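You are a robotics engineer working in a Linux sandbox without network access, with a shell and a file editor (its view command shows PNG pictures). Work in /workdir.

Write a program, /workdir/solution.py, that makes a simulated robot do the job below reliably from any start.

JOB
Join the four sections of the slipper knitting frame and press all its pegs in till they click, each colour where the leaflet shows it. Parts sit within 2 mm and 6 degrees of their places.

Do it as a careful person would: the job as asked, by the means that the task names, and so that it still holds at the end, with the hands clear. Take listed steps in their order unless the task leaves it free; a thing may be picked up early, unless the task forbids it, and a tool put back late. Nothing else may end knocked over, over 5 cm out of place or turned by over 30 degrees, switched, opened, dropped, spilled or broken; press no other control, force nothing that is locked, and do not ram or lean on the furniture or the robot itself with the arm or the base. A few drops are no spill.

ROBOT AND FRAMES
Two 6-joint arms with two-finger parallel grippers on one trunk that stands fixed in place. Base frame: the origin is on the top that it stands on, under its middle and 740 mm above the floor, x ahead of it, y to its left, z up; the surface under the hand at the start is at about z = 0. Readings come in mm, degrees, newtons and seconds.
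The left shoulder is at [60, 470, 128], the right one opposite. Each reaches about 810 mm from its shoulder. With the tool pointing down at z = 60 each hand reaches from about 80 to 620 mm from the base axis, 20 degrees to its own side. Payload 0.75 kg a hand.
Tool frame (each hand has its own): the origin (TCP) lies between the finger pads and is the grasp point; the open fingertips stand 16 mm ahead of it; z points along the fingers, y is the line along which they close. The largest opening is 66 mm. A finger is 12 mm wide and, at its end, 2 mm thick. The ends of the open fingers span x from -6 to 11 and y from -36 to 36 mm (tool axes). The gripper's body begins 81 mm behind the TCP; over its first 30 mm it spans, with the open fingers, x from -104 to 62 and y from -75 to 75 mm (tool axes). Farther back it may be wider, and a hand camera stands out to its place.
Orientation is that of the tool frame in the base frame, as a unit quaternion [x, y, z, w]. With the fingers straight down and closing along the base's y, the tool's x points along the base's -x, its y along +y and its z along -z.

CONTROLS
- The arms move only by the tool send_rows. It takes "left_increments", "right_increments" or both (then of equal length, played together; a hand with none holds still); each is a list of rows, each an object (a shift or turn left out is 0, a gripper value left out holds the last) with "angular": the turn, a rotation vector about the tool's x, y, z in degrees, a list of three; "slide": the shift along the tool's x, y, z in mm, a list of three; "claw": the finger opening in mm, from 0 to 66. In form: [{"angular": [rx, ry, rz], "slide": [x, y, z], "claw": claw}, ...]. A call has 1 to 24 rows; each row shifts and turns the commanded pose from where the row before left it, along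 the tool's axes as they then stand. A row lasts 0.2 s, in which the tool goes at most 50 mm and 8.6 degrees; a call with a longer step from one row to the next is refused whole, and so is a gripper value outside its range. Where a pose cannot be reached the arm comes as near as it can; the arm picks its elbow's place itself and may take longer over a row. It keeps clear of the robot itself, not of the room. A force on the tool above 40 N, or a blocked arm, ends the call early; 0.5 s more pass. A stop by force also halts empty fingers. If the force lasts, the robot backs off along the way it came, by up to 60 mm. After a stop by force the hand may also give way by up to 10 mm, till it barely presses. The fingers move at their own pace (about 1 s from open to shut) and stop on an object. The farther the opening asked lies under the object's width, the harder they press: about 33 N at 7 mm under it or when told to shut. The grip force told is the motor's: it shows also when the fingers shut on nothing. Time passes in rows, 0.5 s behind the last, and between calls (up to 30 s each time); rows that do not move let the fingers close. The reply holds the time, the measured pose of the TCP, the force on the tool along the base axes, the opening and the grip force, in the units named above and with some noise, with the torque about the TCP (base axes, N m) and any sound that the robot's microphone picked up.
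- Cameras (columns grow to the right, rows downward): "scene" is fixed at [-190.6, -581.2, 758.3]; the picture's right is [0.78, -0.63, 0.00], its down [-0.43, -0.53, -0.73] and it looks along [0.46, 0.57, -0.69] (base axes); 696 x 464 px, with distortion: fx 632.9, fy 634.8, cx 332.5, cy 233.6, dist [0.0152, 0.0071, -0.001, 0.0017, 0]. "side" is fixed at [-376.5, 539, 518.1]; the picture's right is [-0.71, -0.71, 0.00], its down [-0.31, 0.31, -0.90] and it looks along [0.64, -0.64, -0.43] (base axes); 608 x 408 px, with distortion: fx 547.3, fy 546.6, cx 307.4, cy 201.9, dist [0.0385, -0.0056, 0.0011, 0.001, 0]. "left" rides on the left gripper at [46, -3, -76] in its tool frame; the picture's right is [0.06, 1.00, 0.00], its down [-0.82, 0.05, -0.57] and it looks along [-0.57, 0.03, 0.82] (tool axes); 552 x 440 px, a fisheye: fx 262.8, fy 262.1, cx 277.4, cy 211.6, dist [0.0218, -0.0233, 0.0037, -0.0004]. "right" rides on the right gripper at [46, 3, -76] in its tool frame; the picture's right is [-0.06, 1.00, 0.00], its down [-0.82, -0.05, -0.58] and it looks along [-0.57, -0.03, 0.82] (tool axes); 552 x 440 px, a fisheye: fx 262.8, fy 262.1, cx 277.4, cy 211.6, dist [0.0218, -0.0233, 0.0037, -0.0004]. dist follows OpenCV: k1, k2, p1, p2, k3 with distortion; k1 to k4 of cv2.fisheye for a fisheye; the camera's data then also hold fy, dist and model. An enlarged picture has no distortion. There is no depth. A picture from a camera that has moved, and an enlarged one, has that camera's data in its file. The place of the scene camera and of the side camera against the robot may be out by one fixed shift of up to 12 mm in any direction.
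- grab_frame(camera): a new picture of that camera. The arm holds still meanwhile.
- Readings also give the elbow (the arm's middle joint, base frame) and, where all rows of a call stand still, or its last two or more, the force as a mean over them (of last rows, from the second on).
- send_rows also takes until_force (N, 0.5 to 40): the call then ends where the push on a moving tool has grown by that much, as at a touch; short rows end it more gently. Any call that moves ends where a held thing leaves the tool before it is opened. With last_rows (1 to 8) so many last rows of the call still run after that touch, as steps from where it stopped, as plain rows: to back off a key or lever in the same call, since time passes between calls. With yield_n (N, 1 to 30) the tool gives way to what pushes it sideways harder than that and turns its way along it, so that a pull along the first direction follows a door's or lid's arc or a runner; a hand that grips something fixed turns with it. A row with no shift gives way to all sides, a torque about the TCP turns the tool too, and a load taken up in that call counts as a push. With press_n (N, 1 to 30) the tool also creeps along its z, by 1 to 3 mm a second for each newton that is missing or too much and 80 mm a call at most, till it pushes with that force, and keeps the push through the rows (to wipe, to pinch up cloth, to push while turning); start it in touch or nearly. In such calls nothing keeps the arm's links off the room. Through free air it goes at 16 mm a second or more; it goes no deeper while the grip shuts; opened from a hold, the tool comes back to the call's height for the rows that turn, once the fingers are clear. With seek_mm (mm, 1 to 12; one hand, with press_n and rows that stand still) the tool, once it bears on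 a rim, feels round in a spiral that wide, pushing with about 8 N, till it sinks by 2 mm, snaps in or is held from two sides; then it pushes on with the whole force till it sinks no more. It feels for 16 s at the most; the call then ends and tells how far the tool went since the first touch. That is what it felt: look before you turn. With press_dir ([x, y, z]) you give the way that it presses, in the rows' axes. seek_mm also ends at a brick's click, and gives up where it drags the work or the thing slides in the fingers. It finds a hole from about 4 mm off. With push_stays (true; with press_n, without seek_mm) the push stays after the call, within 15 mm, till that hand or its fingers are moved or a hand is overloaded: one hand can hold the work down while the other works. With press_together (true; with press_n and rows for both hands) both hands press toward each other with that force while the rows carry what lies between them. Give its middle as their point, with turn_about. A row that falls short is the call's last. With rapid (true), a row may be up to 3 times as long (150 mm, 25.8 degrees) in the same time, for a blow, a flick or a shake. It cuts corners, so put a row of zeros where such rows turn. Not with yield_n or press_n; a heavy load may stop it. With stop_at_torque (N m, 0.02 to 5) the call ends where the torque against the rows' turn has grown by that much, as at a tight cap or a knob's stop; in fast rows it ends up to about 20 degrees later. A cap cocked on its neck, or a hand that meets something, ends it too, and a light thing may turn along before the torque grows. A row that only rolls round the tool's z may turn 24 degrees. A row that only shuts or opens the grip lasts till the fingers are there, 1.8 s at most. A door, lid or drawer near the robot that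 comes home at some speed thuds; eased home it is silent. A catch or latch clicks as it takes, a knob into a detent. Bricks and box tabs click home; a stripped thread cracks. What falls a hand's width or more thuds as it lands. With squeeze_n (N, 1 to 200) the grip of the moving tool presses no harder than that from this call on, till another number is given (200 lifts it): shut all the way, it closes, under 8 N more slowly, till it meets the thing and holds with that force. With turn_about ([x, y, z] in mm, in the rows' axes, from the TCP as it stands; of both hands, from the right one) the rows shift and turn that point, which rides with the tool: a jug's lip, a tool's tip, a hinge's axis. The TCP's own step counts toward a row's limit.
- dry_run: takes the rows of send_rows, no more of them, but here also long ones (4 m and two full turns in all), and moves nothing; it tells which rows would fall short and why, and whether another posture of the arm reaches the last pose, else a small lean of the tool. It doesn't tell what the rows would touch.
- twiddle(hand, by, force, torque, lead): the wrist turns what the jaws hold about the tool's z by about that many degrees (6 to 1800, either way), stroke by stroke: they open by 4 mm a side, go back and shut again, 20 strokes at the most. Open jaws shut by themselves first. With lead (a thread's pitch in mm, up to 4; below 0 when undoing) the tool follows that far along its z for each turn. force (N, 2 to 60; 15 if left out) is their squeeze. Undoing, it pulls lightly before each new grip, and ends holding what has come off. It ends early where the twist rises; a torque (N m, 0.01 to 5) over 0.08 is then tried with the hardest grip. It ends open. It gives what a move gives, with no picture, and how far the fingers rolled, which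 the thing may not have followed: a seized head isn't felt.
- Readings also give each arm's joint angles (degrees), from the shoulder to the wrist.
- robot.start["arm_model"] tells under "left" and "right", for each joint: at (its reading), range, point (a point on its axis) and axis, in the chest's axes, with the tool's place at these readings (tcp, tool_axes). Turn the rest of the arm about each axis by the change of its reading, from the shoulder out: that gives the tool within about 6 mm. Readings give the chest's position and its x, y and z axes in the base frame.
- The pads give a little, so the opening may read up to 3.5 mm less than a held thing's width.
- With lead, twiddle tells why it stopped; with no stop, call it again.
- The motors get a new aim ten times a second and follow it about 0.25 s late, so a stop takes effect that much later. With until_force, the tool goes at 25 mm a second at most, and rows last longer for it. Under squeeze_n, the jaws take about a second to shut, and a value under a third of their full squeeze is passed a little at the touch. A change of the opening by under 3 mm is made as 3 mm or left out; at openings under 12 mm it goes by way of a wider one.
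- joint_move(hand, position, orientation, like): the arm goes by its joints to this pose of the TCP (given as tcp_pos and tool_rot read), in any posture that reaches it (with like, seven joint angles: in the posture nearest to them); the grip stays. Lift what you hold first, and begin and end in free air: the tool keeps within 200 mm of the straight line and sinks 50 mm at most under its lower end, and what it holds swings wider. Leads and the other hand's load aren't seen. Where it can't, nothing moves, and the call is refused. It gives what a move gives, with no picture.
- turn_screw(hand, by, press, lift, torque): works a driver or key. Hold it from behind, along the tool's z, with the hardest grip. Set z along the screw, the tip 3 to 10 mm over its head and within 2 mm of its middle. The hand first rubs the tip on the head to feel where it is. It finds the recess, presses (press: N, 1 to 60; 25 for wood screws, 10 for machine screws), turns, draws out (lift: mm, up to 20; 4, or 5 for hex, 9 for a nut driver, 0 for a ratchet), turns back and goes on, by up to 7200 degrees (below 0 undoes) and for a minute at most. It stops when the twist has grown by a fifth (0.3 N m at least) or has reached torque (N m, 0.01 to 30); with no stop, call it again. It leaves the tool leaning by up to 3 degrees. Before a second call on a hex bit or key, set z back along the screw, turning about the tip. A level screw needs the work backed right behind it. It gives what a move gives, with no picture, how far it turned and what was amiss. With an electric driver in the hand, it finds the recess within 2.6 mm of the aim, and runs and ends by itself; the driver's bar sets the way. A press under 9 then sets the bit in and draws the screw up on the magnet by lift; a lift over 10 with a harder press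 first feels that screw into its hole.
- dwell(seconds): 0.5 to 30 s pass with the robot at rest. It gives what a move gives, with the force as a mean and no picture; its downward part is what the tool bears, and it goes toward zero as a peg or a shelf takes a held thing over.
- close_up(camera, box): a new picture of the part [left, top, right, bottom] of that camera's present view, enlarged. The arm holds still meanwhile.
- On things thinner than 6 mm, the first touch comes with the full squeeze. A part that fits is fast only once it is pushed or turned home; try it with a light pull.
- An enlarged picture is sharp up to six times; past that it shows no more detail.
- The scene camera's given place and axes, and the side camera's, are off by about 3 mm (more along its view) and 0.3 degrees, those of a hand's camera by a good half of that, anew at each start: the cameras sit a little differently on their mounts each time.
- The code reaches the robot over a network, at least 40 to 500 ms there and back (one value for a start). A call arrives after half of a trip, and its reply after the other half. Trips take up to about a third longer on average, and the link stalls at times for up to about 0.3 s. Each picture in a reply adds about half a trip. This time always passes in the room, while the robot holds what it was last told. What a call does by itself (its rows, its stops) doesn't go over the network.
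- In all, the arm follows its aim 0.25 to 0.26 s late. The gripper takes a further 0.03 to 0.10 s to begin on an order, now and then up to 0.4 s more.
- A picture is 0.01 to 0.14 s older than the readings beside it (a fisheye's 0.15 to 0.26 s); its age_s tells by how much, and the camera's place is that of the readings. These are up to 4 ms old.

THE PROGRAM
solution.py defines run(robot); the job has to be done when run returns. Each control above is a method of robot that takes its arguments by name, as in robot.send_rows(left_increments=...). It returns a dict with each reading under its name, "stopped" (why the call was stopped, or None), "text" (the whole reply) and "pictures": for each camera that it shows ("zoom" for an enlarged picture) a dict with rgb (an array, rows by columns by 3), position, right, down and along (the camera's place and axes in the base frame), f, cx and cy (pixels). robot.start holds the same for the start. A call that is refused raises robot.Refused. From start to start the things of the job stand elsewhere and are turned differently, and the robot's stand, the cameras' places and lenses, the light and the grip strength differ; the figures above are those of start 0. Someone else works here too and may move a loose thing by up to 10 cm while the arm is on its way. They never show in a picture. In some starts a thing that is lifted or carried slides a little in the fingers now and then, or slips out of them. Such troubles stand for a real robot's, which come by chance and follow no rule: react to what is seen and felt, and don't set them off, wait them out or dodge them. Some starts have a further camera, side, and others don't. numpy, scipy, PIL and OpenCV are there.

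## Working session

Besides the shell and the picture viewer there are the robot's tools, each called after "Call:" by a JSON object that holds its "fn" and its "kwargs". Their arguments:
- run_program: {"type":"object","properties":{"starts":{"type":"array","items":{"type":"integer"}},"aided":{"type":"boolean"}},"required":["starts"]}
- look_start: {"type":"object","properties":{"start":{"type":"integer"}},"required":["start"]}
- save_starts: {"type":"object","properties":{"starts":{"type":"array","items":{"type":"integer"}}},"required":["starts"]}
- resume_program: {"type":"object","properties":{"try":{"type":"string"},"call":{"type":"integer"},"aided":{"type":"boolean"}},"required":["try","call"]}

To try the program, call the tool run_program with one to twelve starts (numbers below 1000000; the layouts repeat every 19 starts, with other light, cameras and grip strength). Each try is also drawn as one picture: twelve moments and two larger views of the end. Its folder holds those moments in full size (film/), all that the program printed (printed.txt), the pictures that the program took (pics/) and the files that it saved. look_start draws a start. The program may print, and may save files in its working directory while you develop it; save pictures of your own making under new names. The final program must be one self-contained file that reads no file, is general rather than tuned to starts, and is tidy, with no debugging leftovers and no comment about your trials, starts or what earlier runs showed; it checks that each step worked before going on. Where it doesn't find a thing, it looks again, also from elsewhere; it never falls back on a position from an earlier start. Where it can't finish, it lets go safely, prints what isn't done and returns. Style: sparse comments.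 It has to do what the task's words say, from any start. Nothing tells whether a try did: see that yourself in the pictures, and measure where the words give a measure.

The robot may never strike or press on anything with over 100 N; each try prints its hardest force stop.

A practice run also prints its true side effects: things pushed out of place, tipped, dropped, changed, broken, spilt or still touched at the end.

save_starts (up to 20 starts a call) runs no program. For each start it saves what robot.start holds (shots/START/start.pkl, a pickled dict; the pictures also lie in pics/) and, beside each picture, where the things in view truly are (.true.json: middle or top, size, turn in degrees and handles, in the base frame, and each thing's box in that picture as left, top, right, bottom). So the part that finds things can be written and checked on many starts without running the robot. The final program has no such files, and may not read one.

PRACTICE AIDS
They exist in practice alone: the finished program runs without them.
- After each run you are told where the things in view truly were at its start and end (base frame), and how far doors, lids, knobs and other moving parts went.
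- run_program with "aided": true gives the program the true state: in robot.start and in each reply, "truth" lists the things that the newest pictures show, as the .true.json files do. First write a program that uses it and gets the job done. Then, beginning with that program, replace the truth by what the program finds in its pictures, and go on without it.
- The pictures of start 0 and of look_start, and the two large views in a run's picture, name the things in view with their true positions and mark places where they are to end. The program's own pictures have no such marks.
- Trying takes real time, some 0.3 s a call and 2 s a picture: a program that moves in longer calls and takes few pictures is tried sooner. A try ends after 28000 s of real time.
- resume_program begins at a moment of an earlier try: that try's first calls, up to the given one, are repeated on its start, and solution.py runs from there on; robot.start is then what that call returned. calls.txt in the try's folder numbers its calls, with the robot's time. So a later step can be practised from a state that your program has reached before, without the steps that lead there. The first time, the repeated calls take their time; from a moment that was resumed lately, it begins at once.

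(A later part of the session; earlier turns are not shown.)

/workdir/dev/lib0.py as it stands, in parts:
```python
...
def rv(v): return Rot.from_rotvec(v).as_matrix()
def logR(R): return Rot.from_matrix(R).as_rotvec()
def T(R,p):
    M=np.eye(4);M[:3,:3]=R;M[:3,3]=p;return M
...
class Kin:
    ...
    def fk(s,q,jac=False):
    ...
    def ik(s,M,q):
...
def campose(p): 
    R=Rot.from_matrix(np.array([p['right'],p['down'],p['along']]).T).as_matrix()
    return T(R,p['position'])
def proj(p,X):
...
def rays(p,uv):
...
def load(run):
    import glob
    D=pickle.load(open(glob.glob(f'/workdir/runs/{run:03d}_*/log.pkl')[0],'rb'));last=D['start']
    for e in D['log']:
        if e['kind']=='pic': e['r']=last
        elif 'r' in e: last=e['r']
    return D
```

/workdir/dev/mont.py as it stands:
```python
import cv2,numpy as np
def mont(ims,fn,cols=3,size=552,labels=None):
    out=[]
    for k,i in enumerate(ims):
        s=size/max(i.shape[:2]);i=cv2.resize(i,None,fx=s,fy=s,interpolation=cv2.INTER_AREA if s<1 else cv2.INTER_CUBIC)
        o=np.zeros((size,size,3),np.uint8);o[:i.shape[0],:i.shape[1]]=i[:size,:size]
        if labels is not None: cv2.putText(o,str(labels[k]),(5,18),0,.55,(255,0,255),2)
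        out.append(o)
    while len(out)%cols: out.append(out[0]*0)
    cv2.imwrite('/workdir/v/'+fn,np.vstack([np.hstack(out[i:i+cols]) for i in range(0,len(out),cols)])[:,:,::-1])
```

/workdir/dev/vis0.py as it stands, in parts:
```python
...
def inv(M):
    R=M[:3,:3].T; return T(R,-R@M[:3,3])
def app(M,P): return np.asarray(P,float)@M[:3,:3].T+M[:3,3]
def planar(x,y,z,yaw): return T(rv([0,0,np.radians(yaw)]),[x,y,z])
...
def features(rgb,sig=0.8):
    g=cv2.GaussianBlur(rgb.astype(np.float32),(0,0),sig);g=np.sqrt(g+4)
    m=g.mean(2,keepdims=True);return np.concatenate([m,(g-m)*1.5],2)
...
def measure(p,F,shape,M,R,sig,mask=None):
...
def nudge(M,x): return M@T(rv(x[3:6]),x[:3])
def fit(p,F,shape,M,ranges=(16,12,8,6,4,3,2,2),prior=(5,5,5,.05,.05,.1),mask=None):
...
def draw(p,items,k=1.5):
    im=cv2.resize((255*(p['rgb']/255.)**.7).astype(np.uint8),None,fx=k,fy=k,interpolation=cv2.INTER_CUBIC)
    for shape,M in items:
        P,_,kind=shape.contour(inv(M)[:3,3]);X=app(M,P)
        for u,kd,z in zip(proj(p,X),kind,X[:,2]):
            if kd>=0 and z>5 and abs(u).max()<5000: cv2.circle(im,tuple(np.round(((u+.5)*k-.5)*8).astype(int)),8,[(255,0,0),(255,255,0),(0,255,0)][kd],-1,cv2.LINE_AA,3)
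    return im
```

View /workdir/v/a.png

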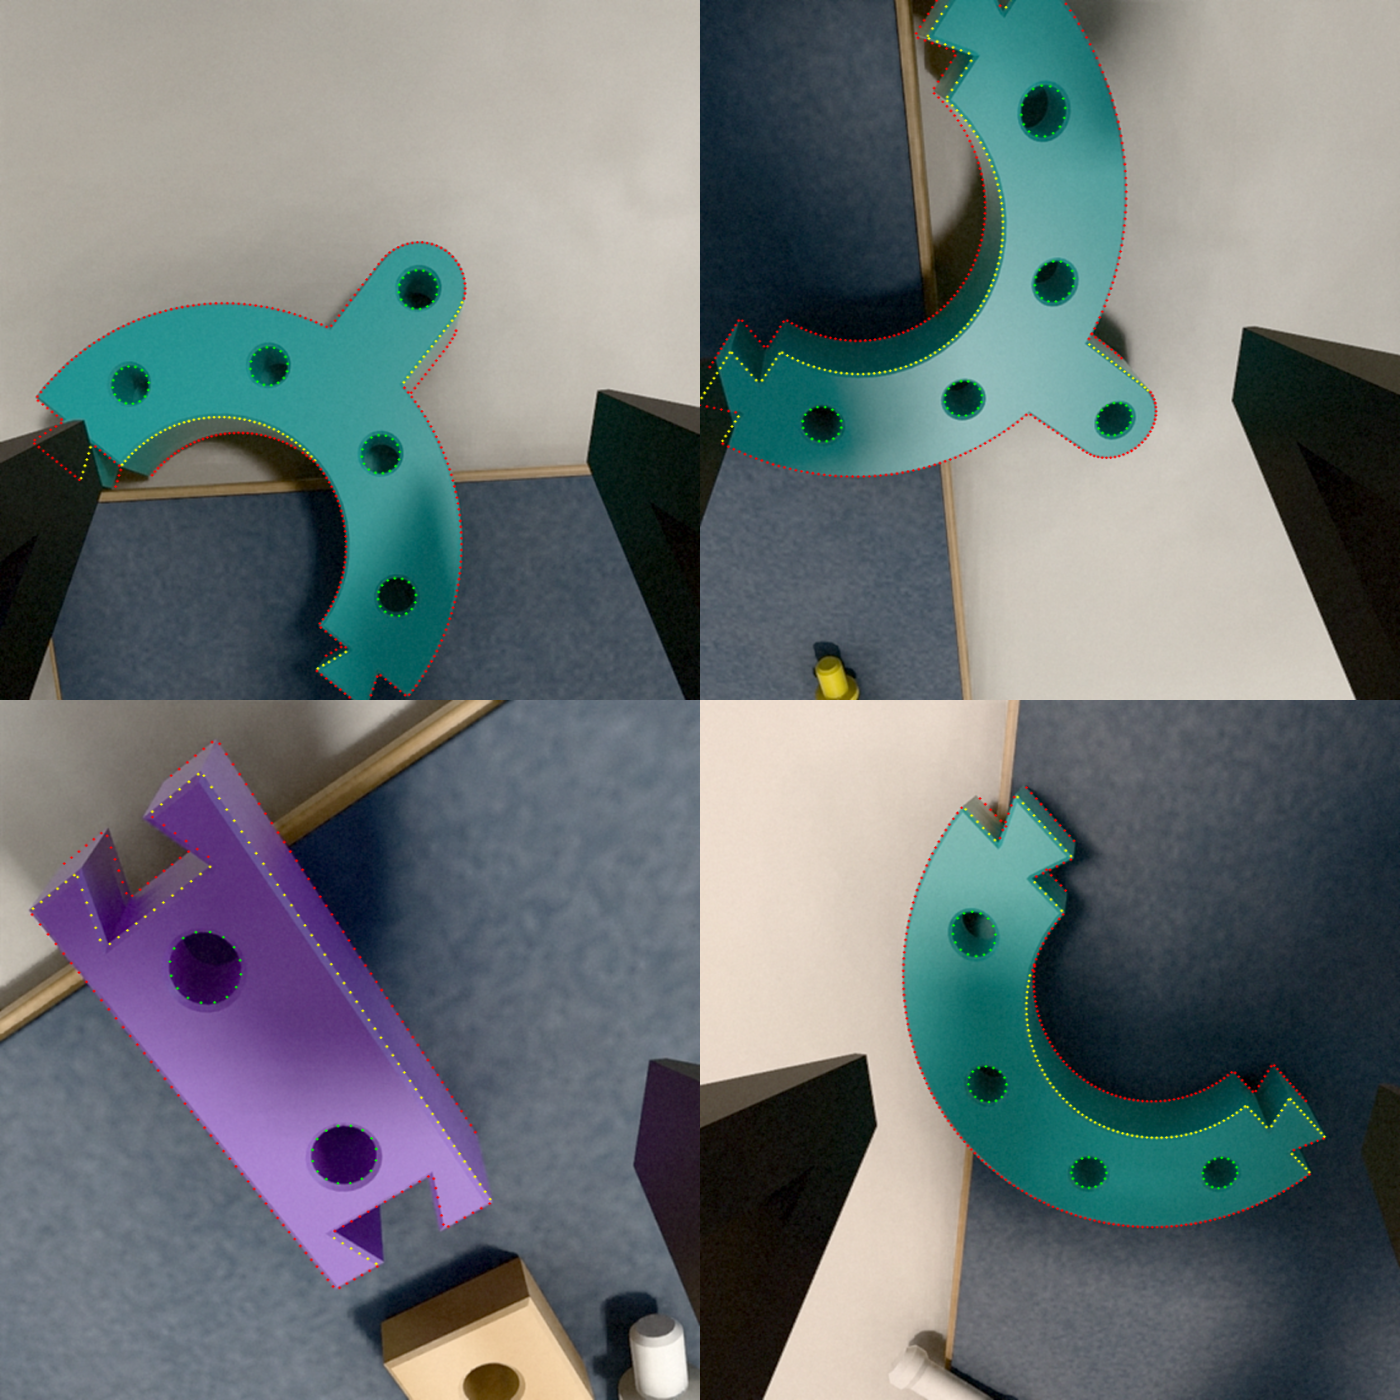

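```bash
cd /workdir; cat >> dev/vis0.py <<'EOF'
class Lathe:
    def __init__(s,prof):
        s.prof=np.array(prof,float);d=np.diff(s.prof,axis=0);s.d=d;s.len=np.linalg.norm(d,axis=1);s.nrm=np.c_[d[:,1],-d[:,0]]/s.len[:,None]
    def hides(s,P,eye,margin=-0.12):
        d=eye-P;d/=np.linalg.norm(d,axis=1)[:,None];Q=P[:,None]+d[:,None]*np.arange(0.8,45,0.8)[:,None]
        r=np.interp(Q[...,2],s.prof[1:-1,1]+np.arange(len(s.prof)-2)*1e-6,s.prof[1:-1,0],left=-9,right=-9)
        return (np.hypot(Q[...,0],Q[...,1])<r+margin).any(1)
    def contour(s,eye):
        rho=np.hypot(eye[0],eye[1])+1e-9;az=np.arctan2(eye[1],eye[0]);P=[];Tn=[];K=[]
        for (r,z),(dr,dz),(nr,nz),n in zip(s.prof[1:-1],s.d[1:-1],s.nrm[1:-1],s.cnt[1:-1] if hasattr(s,'cnt') else np.ceil(s.len[1:-1]/0.8).astype(int)):
            c=(r*nr-nz*(eye[2]-z))/(nr*rho) if abs(nr)>1e-6 else 2
            k=(np.arange(n)+.5)/n
            for sg in (1,-1):
                a=az+sg*np.arccos(np.clip(c,-1,1));u=np.array([np.cos(a),np.sin(a)])
                P.append(np.c_[(r+k*dr)[:,None]*u,z+k*dz]);Tn.append(np.tile(np.r_[dr*u,dz]*-sg/np.hypot(dr,dz),(n,1)));K.append(np.full(n,0 if abs(c)<1 else -1))
        a=az+np.linspace(0,2*np.pi,36,endpoint=False);u=np.c_[np.cos(a),np.sin(a)]
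        for j in range(1,len(s.prof)-1):
            r,z=s.prof[j];f=[nr*(rho*np.cos(a-az)-r)+nz*(eye[2]-z)>0 for nr,nz in s.nrm[j-1:j+1]]
            convex=s.d[j-1,0]*s.d[j,1]-s.d[j-1,1]*s.d[j,0]>0
            P.append(np.c_[r*u,np.full(36,z)]);Tn.append(np.c_[u[:,1],-u[:,0],0*a]*np.where(f[0],1,-1)[:,None]);K.append(np.where((f[0]!=f[1])&convex,0,np.where(f[0]&f[1],3,-1)))
        P,Tn,K=np.vstack(P),np.vstack(Tn),np.concatenate(K);K[s.hides(P,eye)]=-1;K[K==3]=-1
        return P,Tn,K
def peg(d,short=0):
    rs,ch,zs,rc,zc,zb,rb,zn,zh,rh,zt,rt,L=d[:13]
    return [(0,0),(rs-ch,0),(rs,ch),(rs,zs),(rc,zs),(rc,zc),(rb,zb),(rb,zn-short),(rh,zh-short),(rh,zt-short),(rt,L-short),(0,L-short)]
EOF
cat > dev/g2.py <<'EOF'
import sys; sys.path.insert(0,'/workdir/dev')
from vis0 import *
from mont import mont
from scipy.optimize import least_squares
np.set_printoptions(precision=2,suppress=True,linewidth=200)
D=load(5);P=[e['pic'] for e in D['log'] if e['kind']=='pic' and e['box'] is not None]
d=np.array([3.5,.8,10,6,12,13.7,4.5,38,40,6,43,4,45,12])
H={4:(0,[(1452,317),(1443,68)]),5:(0,[(99,357),(120,606)]),6:(1,[(376,508),(526,490)]),13:(0,[(1172,947),(1120,762)])}
def mk(y,d,cnt=None):
    s=Lathe(peg(d,d[13]*y));s.cnt=np.ceil(s.len/.8).astype(int) if cnt is None else cnt;return s
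items=[]
for k,(y,uv) in H.items():
    p=P[k];uv=(np.array(uv)%330)*552/330;sh=mk(y,d);C=campose(p);C[:3,:3]=rv(np.radians([0,-3,0]))@C[:3,:3]
    r=rays(p,uv)@C[:3,:3].T;r/=-r[:,2:];X=r*sh.prof[-1,1]/np.linalg.norm(r[1]-r[0]);z=(X[1]-X[0])/sh.prof[-1,1]
    M=inv(C)@T(np.c_[[0,0,1],np.cross(z,[0,0,1]),z],C[:3,3]+X[0])
    F=features(p['rgb']);M,qq=fit(p,F,sh,M);items.append([p,F,y,M,sh.cnt]);print(k,qq)
for R in (8,6,4,3,2,2):
    ms=[measure(p,F,mk(kind,d,cn),M,R,R*.7) for p,F,kind,M,cn in items]
    def res(x):
        o=[x[[12]]*100,x*.1]
        for j,((p,F,kind,M,cn),(i,q,nv,wt,kd,_)) in enumerate(zip(items,ms)):
            Pm=mk(kind,d+x[:14],cn).contour(inv(M)[:3,3])[0][i]
            o.append(((proj(p,app(nudge(M,x[14+6*j:]),Pm))-q)*nv).sum(1)*wt);o.append(x[19+6*j:20+6*j]*1e3)
        return np.concatenate(o)
    f=least_squares(res,np.zeros(14+6*len(items)),loss='cauchy',f_scale=.5,x_scale='jac',max_nfev=10)
    d=d+f.x[:14]
    for j,it in enumerate(items): it[3]=nudge(it[3],f.x[14+6*j:])
    print(d,np.median(np.abs(f.fun)))
ims=[draw(it[0],[(mk(it[2],d),it[3])]) for it in items]
# mosaic
D=load(4);B=pickle.load(open('dev/bb4.pkl','rb'));P=[e for e in D['log'] if e['kind']=='pic']
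gy,gx=np.meshgrid(400-np.arange(800.),500-np.arange(400.));G=np.stack([gx,gy,gx*0+14],-1);acc=np.zeros((400,800,3));W=np.zeros((400,800))+1e-9
for e,C,n in zip(P,B['C'],B['n']):
    if n<40: continue
    Xc=app(inv(C),G);uv=proj(e['pic'],Xc).astype(np.float32);im=cv2.remap(e['pic']['rgb'],uv[...,0],uv[...,1],1)
    w=((C[2,3]/np.linalg.norm(Xc,axis=-1))**12)*(uv[...,1]<150)*(uv[...,1]>2)*(im.max(2)>30);acc+=im*w[...,None];W+=w
mont(ims,'a.png',4,400);a=cv2.imread('v/a.png');cv2.imwrite('v/a.png',np.vstack([a,cv2.resize((acc/W[...,None]).astype(np.uint8)[:,:,::-1],(1600,800))]))
EOF
time python3 dev/g2.py
```

```text
4 0.5977653631284916
5 0.4748603351955307
6 0.6122448979591837
13 0.659217877094972
[ 3.56  0.96 10.82  6.02 12.14  7.7   4.66 37.89 39.92  6.03 42.96  3.95 45.   12.01] 0.1816393194437167
[ 3.55  1.12 10.88  6.06 12.07  6.85  4.68 37.93 40.01  6.06 42.98  4.1  45.   12.05] 0.14060732018924718
[ 3.56  1.11 10.89  6.05 12.07  5.94  4.68 37.94 39.99  6.07 42.97  4.09 45.   12.05] 0.1338662561293946
[ 3.56  1.1  10.88  6.06 12.03  4.56  4.68 37.94 40.    6.06 42.98  4.09 45.   12.07] 0.12765228273943424
[ 3.56  1.12 10.88  6.05 12.04  3.87  4.68 37.94 40.    6.07 42.98  4.1  45.   12.05] 0.12104485080830281
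[ 3.56  1.12 10.87  6.05 12.03  5.08  4.68 37.94 40.    6.07 42.98  4.11 45.   12.02] 0.11405967869512097
real	0m17.767s
user	0m22.692s
sys	0m0.412s
```

View /workdir/v/a.png

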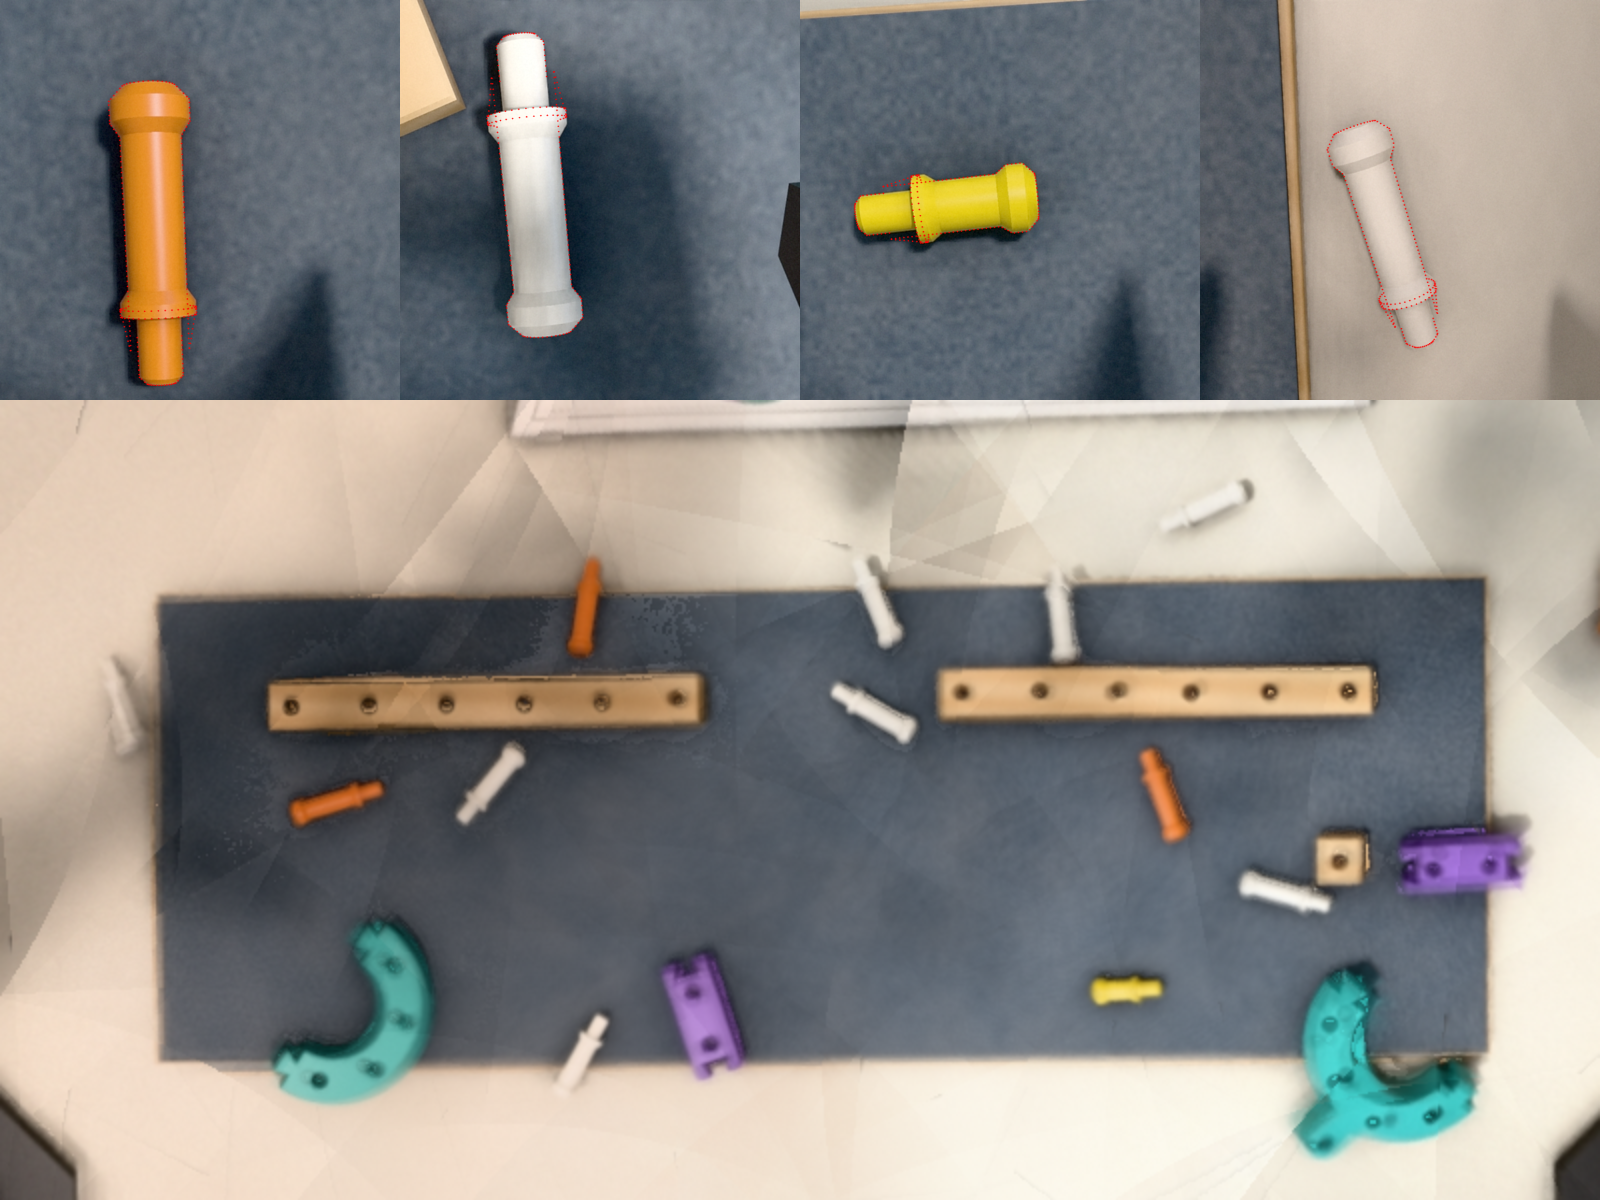

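```bash
cd /workdir; sed -i 's/^d=np.array(\[3.5,.8,10,6,12,13.7,4.5,38,40,6,43,4,45,12\])/d=np.array([3.56,1.1,10.9,6.05,13,15,4.68,38,40,6.06,43,4.1,45,12])/; s/for R in (8,6,4,3,2,2)/for R in (3,2,2)/' dev/g2.py; python3 dev/g2.py | tail -1
cat >> dev/vis0.py <<'EOF'
def rect(a,b): return [(a,-b),(a,b),(-a,b),(-a,-b)]
class Group:
    def __init__(s,parts): s.parts=parts
    def contour(s,eye):
        o=[]
        for sh,M in s.parts:
            P,Tn,K=sh.contour(app(inv(M),eye));o.append((app(M,P),Tn@M[:3,:3].T,K))
        return tuple(np.concatenate(z) for z in zip(*o))
class Flat:
    def __init__(s,a,b):
        k=np.linspace(-.98,.98,100);j=np.linspace(-.95,.95,36)
        s.P=np.vstack([np.c_[k*0+a,k*b,k*0],np.c_[k*0-a,k*b,k*0],np.c_[j*a,j*0+b,j*0],np.c_[j*a,j*0-b,j*0]]);s.T=np.repeat([[0,1,0],[0,-1,0],[-1,0,0],[1,0,0.]],[100,100,36,36],0)
    def contour(s,eye): return s.P,s.T,np.zeros(len(s.P),int)
class Rack:
    def __init__(s,a,b,h,ys,hr):
        s.h=h;s.hr=hr;s.ys=np.array(ys,float);n=36 if len(ys)>1 else 4;k=np.linspace(-1,1,n+2)[1:-1];j=np.linspace(-.6,.6,4)
        s.p=np.vstack([np.c_[k*0+a,k*b],np.c_[k*0-a,k*b],np.c_[j*a,j*0+b],np.c_[j*a,j*0-b]]);s.n=np.repeat([[1,0],[-1,0],[0,1],[0,-1.]],[n,n,4,4],0)
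    def contour(s,eye):
        f=((eye[:2]-s.p)*s.n).sum(1);P=np.c_[s.p,np.where(f>0,0,s.h)];t=np.c_[-s.n[:,1],s.n[:,0],0*f]
        a=np.linspace(0,2*np.pi,8,endpoint=False);u=np.c_[np.cos(a),np.sin(a),0*a]
        hp=(np.c_[0*s.ys,s.ys,0*s.ys+s.h][:,None]+s.hr*u).reshape(-1,3)
        return np.vstack([P,hp]),np.vstack([t,np.tile(np.c_[u[:,1],-u[:,0],0*a],(len(s.ys),1))]),np.r_[np.where(f>0,1,0),np.full(len(hp),2)]
def matmodel(d):
    a,b,rx,ry,ry2,ra,rb,h,pitch,hr,bx,by,bs,rx2=d[:14];ys=(np.arange(6)-2.5)*pitch;R=Rack(ra,rb,h,ys,hr)
    return Group([(Flat(a,b),np.eye(4)),(R,planar(rx,ry,0,0)),(R,planar(rx2,-ry2,0,0)),(Rack(bs,bs,h,[0],hr),planar(bx,by,0,0))])
EOF
cat > dev/g3.py <<'EOF'
import sys; sys.path.insert(0,'/workdir/dev')
from vis0 import *
from mont import mont
np.set_printoptions(precision=2,suppress=True,linewidth=200)
D=load(4);B=pickle.load(open('dev/bb4.pkl','rb'));P=[e for e in D['log'] if e['kind']=='pic']
masks={}
for s in ('left','right'):
    g=np.array([e['pic']['rgb'].max(2) for e in P if e['side']==s]); m=(np.percentile(g,90,axis=0)>110).astype(np.uint8)
    masks[s]=cv2.erode(m,np.ones((9,9)))
d=np.array([115,330,60,165,165,11,107,10,38,3.8,-20,-258,11,60.]);W=planar(289,-11,8,-0.5)
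items=[]
for e,C,n in zip(P,B['C'],B['n']):
    if n<25: C=campose(e['pic']);C[:3,:3]=rv(np.radians([0,-3,0]))@C[:3,:3]
    C=C.copy();C[2,3]-=0
    F=features(e['pic']['rgb'],.7);M,q=fit(e['pic'],F,matmodel(d),inv(C)@W,prior=(10,10,10,.05,.05,.05),mask=masks[e['side']],ranges=(10,8,6,4,3));items.append([e,F,M,q])
for R in (5,4,3,3,2,2,2):
    H=np.eye(14)*1e-3;H[8,8]+=1e7;g=np.zeros(14);keep=[];sh=matmodel(d);shs=[matmodel(d+np.eye(14)[k]*1e-3) for k in range(14)];rs=[]
    for it in items:
        e,F,M,_=it;p=e['pic'];i,q,nv,wt,kd,Pm=measure(p,F,sh,M,R,R*.7,masks[e['side']]);eye=inv(M)[:3,3]
        res=lambda x,Pm=Pm:((proj(p,app(nudge(M,x),Pm))-q)*nv).sum(1);r=res(np.zeros(6))
        A=np.array([(res(np.eye(6)[k]*1e-4)-r)/1e-4 for k in range(6)]).T;Bm=np.array([(res(np.zeros(6),s.contour(eye)[0][i])-r)/1e-3 for s in shs]).T
        w=wt/(1+(r/(R*.3))**2)**2;Haa=np.linalg.inv(A.T@(A*w[:,None])+np.diag([1e-3]*3+[10]*3));Hab=A.T@(Bm*w[:,None]);ga=A.T@(w*r)
        H+=Bm.T@(Bm*w[:,None])-Hab.T@Haa@Hab;g+=Bm.T@(w*r)-Hab.T@Haa@ga;keep.append((Haa,Hab,ga));it[3]=np.mean((abs(r)<.7)&(wt>0));rs.append(r)
    dd=-np.linalg.solve(H,g);d=d+dd
    for it,(Haa,Hab,ga) in zip(items,keep):
        it[2]=nudge(it[2],-Haa@(ga+Hab@dd))
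    print(d,np.median(abs(np.concatenate(rs))))
print(np.array([it[3] for it in items]))
pickle.dump(dict(M=[it[2] for it in items],q=[it[3] for it in items],cov=[k[0] for k in keep],d=d),open('dev/g3.pkl','wb'))
mont([draw(items[j][0]['pic'],[(matmodel(d),items[j][2])]) for j in (6,70)],'a.png',2,828)
EOF
time python3 dev/g3.py
```

```text
[ 3.56  1.12 10.87  6.05 13.03 15.04  4.68 37.94 40.    6.07 42.98  4.09 45.   12.06] 0.12810107650999933
[ 115.51  328.84   60.14  164.77  164.84   11.18  106.6    10.22   38.      3.46  -20.4  -256.91   11.05   60.13] 0.3985212109804678
[ 115.82  328.12   60.35  164.73  164.85   11.24  106.43   10.25   38.      3.34  -20.62 -256.31   11.08   60.32] 0.3367330208221372
[ 116.1   327.63   60.59  164.77  164.87   11.29  106.34   10.24   38.      3.31  -20.69 -255.86   11.11   60.56] 0.3072550818007582
[ 116.44  327.3    60.95  164.8   164.88   11.31  106.3    10.26   38.      3.3   -20.65 -255.44   11.15   60.91] 0.2871935814503501
[ 116.75  327.17   61.31  164.84  164.89   11.33  106.3    10.28   38.      3.3   -20.54 -255.16   11.18   61.25] 0.2633844315852055
[ 117.03  327.17   61.64  164.89  164.9    11.33  106.3    10.34   38.      3.3   -20.38 -255.     11.21   61.56] 0.24225047228837487
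[ 117.23  327.2    61.87  164.96  164.89   11.33  106.3    10.4    38.      3.3   -20.25 -254.92   11.25   61.78] 0.23014611004127428
[0.44 0.46 0.96 0.95 0.83 0.92 0.77 0.95 0.86 0.9  0.93 0.95 0.36 0.58 0.55 0.99 0.5  0.92 0.82 0.92 0.43 0.98 0.44 0.95 0.92 0.79 0.88 0.39 0.92 0.62 0.86 0.89 0.84 0.92 0.78 0.9  0.68 0.96 0.55
 0.97 0.82 0.82 0.45 0.5  0.87 0.87 0.96 0.86 0.9  0.79 0.96 0.96 0.96 0.4  0.88 0.87 0.8  0.82 0.69 0.89 0.76 0.94 0.67 0.99 0.85 0.92 0.91 0.95 0.93 0.82 0.8  0.88 0.96 0.86 0.95 0.96 0.89 0.79
 0.82 0.95 0.48 0.35 0.98 0.8  0.95 0.84 0.88 0.93 0.62 0.89]
real	0m7.508s
user	0m7.117s
sys	0m0.342s
```

View /workdir/v/a.png

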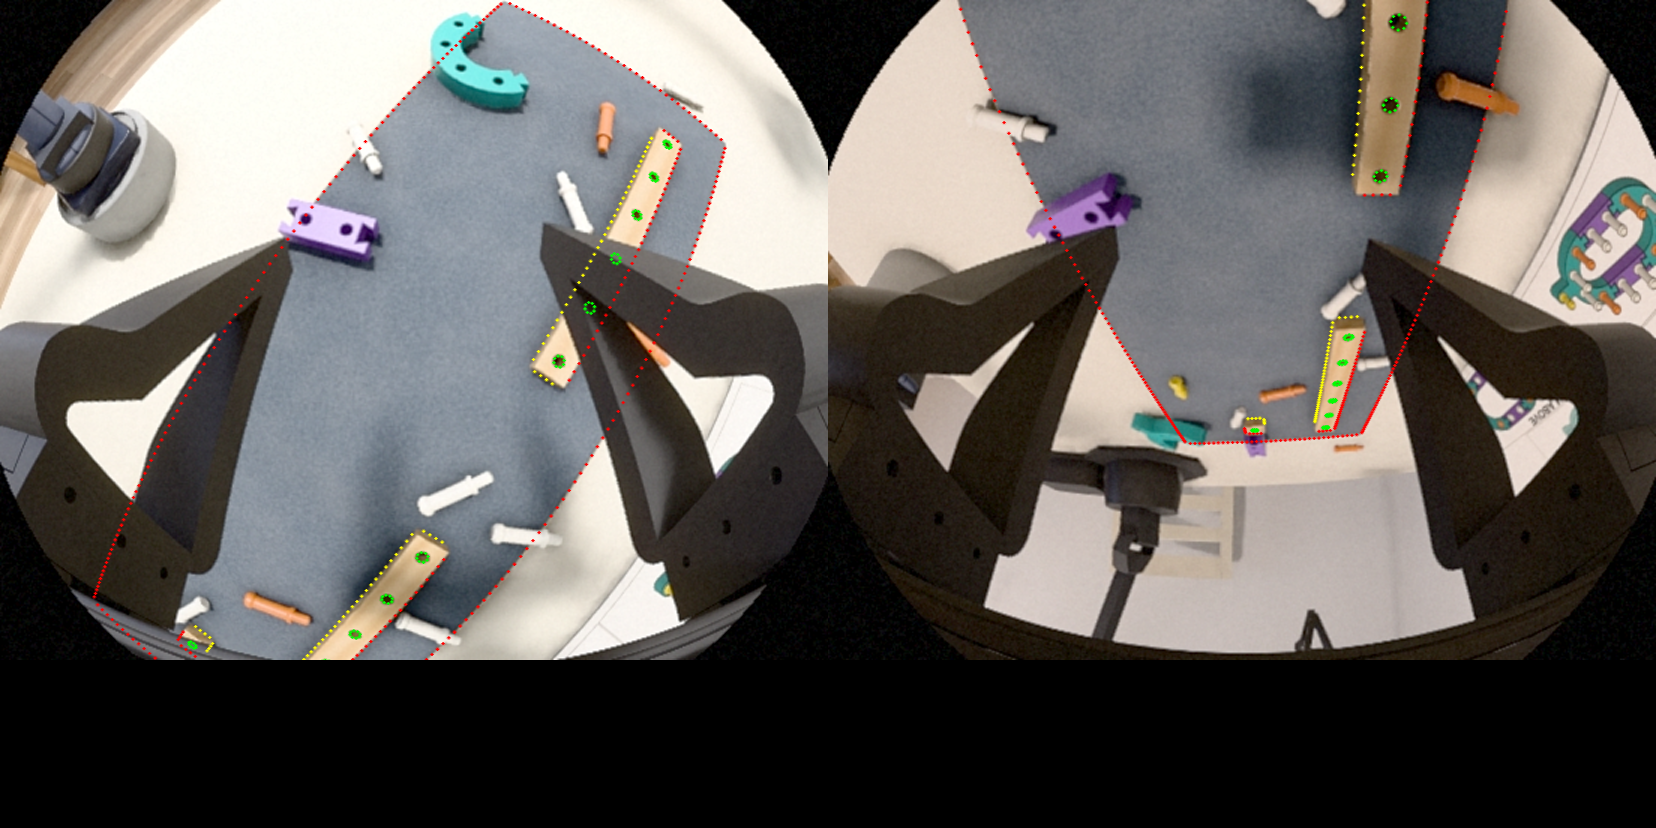

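```bash
cd /workdir; cat >> dev/vis0.py <<'EOF'
def reading(r,s): return T(Rot.from_quat(r[s+'_tool_rot']).as_matrix(),r[s+'_tcp_pos'])
def gravity(kin,q):
    A=np.eye(4);ax=[];pt=[]
    for i in range(6):
        ax.append(A[:3,:3]@kin.ax[i]);pt.append(A[:3,:3]@kin.pt[i]+A[:3,3])
        R=rv(kin.ax[i]*(q[i]-kin.q0[i]));A=A@T(R,kin.pt[i]-R@kin.pt[i])
    A=A@kin.M
    ms=[(1,.79,pt[1]+.74*(pt[2]-pt[1])),(2,.32,pt[2]+.35*(pt[4]-pt[2])),(3,.41,pt[2]+.84*(pt[4]-pt[2])),(4,.12,app(A,[-10,0,-153])),(5,.42,app(A,[-34,0,-106])),(5,.17,app(A,[0,0,-55]))]
    return np.array([sum(m*np.cross(c-pt[i],[0,0,-9.81e-3])@ax[i] for k,m,c in ms if k>=i) for i in range(6)])
EOF
cat > dev/k1.py <<'EOF'
import sys; sys.path.insert(0,'/workdir/dev')
from vis0 import *
from scipy.optimize import least_squares
np.set_printoptions(precision=2,suppress=True,linewidth=200)
D=load(4);G=pickle.load(open('dev/g3.pkl','rb'));P=[e for e in D['log'] if e['kind']=='pic']
kin={s:Kin(D['start']['arm_model'][s]) for s in ('left','right')}
X={s:None for s in kin}
for s in kin:
    Xs=np.array([inv(reading(e['r'],s))@campose(e['pic']) for e in P if e['side']==s]);X[s]=T(Rot.from_matrix(Xs[:,:3,:3]).mean().as_matrix(),Xs[:,:3,3].mean(0));print(X[s][:3,3])
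data=[]
for k,(e,M,qq,cov) in enumerate(zip(P,G['M'],G['q'],G['cov'])):
    s=e['side'];q=np.radians(np.array(e['r'][s+'_joint angles'])[J]);q,_=kin[s].ik(campose(e['pic'])@inv(X[s]),q);qc,_=kin[s].ik(e['cmd'],q)
    data.append(dict(s=s,q=q,qc=qc,M=M,cov=cov,tau=gravity(kin[s],q),ok=qq>.75,k=k))
def model(x,d):
    y=x[4+24*(d['s']=='left'):][:24];dq=np.radians(y[:6]+y[6:12]*d['tau']+y[12:18]*np.tanh(d['tau']/.05))
    return nudge(kin[d['s']].fk(d['q']+dq)@X[d['s']],np.r_[y[18:21],np.radians(y[21:24])])
def res(x,raw=False):
    W=planar(x[0],x[1],8,x[2]);o=[]
    for d in data:
        if not d['ok']: continue
        M=d['M'].copy();M[:3,3]*=1+x[3]/1000;E=inv(M)@inv(model(x,d))@W;e=np.r_[E[:3,3],logR(E[:3,:3])]
        if raw: E=inv(model(x,d))@W@inv(M);o.append(np.r_[E[:3,3],np.degrees(logR(E[:3,:3]))]);continue
        o.append(np.linalg.solve(np.linalg.cholesky(d['cov']*.5+np.diag([.2**2]*3+[.0005**2]*3)),e))
    if raw: return np.array(o)
    return np.r_[np.concatenate(o),x[4:]/np.tile(np.r_[[2]*6,[1]*6,[.5]*6,2,2,2,.2,.2,.2],2)]
x=np.zeros(52);x[:3]=289,-11,-.5
f=least_squares(res,x,loss='soft_l1',max_nfev=15);x=f.x
print(x[:4],f.cost);print(x[4:].reshape(-1,6));r=res(x,True);print(np.median(abs(r),0)*1.48)
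print('tau range',np.min([d['tau'] for d in data],0),np.max([d['tau'] for d in data],0))
W=planar(x[0],x[1],8,x[2])
pickle.dump(dict(M=[inv(model(x,d))@W for d in data],x=x,data=data,X=X),open('dev/k1.pkl','wb'))
# joint-space errors
im=np.full((6*160,4*400,3),255,np.uint8)
for d in data:
    if not d['ok']: continue
    y=x[4+24*(d['s']=='left'):][:24];M=d['M'].copy();M[:3,3]*=1+x[3]/1000
    qt,_=kin[d['s']].ik(W@inv(M)@inv(nudge(X[d['s']],np.r_[y[18:21],np.radians(y[21:24])])),d['q']);dq=np.degrees(qt-d['q'])
    for j in range(6):
        mu=y[j]+(y[6+j]*np.mean([u['tau'][j] for u in data])+y[12+j]*np.mean([np.sign(u['tau'][j]) for u in data]));ts=np.abs([u['tau'][j] for u in data]).max()+1e-6
        for c,v in enumerate((d['tau'][j]/ts,np.degrees(d['qc'][j]-d['q'][j])/2)):
            cv2.circle(im,(int(200+180*v+400*(c+2*(d['s']=='left'))),int(80+160*j-60*(dq[j]-mu))),3,(200*c,0,200*(1-c)),-1)
for j in range(6): im[160*j]=0
for j in range(8): im[:,200*j]=0 if j%2==0 else 200
cv2.imwrite('v/a.png',im)
EOF
time python3 dev/k1.py
sed -i "s/^    C=C.copy();C\[2,3\]-=0/    C=W@inv(pickle.load(open('dev\/k1.pkl','rb'))['M'][len(items)])/; s/^d=np.array(\[115.*$/d=np.array([118,328,62.5,165,165,11.3,106.3,10.5,38,3.4,-20,-255,11.3,62.5]);W=planar(289,-11,8,-0.5)/; s/ranges=(10,8,6,4,3)/ranges=(5,4,3)/; s/for R in (5,4,3,3,2,2,2)/for R in (3,3,2,2,2,2,2,2,2,2)/" dev/g3.py; python3 dev/g3.py | tail -5; python3 dev/k1.py
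```

```text
[ 46.51  -2.89 -76.37]
[ 46.53   2.51 -76.47]
[288.56  -9.85  -0.08   0.18] 1086.1440972970167
[[ 0.1   0.15  0.2  -1.11 -2.94 -0.16]
 [-0.   -0.03  0.13 -0.15 -0.06 -0.01]
 [-0.    0.14  0.2  -0.04 -0.08 -0.14]
 [-0.2  -0.11  0.5  -0.2   0.26  0.2 ]
 [ 0.24  1.22 -0.49 -1.69 -0.08 -0.35]
 [ 0.   -0.17 -0.33 -0.09  0.27  0.  ]
 [-0.    1.21 -0.48 -0.04  0.13  0.05]
 [ 0.25  0.29  0.13 -0.11  0.07  0.2 ]]
[1.78 1.41 0.97 0.25 0.35 0.21]
tau range [ 0.    1.82  2.48 -0.34 -0.37 -0.01] [0.   8.43 3.7  0.33 0.35 0.  ]
[ 117.53  327.33   62.23  165.11  164.93   11.29  106.33   10.55   38.      3.31  -20.01 -254.9    11.28   62.12] 0.17621734737550354
[ 117.53  327.33   62.23  165.11  164.93   11.29  106.33   10.54   38.      3.31  -20.02 -254.91   11.28   62.12] 0.17611511050768466
[0.87 0.88 0.94 0.95 0.81 0.93 0.85 0.95 0.94 0.95 0.93 0.94 0.9  0.94 0.94 0.98 0.96 0.94 0.84 0.93 0.93 0.98 0.99 0.96 0.94 0.8  0.89 0.96 0.93 0.5  0.85 0.89 0.85 0.91 0.93 0.88 0.88 0.98 0.91
 0.98 0.83 0.9  0.95 0.9  0.92 0.84 0.95 0.87 0.88 0.93 0.94 0.96 0.96 0.86 0.9  0.86 0.82 0.82 0.91 0.97 0.93 0.93 0.93 0.99 0.84 0.92 0.94 0.95 0.94 0.83 0.79 0.95 0.95 0.91 0.95 0.96 0.89 0.47
 0.93 0.95 0.79 0.7  0.97 0.83 0.95 0.94 0.9  0.95 0.83 0.89]
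[ 46.51  -2.89 -76.37]
[ 46.53   2.51 -76.47]
[288.82 -10.94  -0.15   0.03] 3838.084835951162
[[-0.33  0.19 -0.08 -0.61 -0.7  -0.17]
 [-0.    0.11 -0.32  0.02  0.03 -0.  ]
 [ 0.    0.19 -0.08  0.12  0.1  -0.  ]
 [ 0.    0.03  0.09 -0.38  0.12 -0.12]
 [-0.1   0.19 -0.16 -0.96 -0.04 -0.28]
 [-0.    0.14 -0.49  0.01  0.03  0.  ]
 [-0.    0.19 -0.16  0.01  0.06  0.01]
 [ 0.03  0.06  0.04 -0.13  0.11  0.39]]
[4.66 3.18 3.65 0.8  0.93 0.79]
tau range [ 0.    1.82  2.48 -0.34 -0.37 -0.01] [0.   8.43 3.7  0.33 0.35 0.  ]
real	0m6.289s
user	0m7.479s
sys	0m0.044s
```

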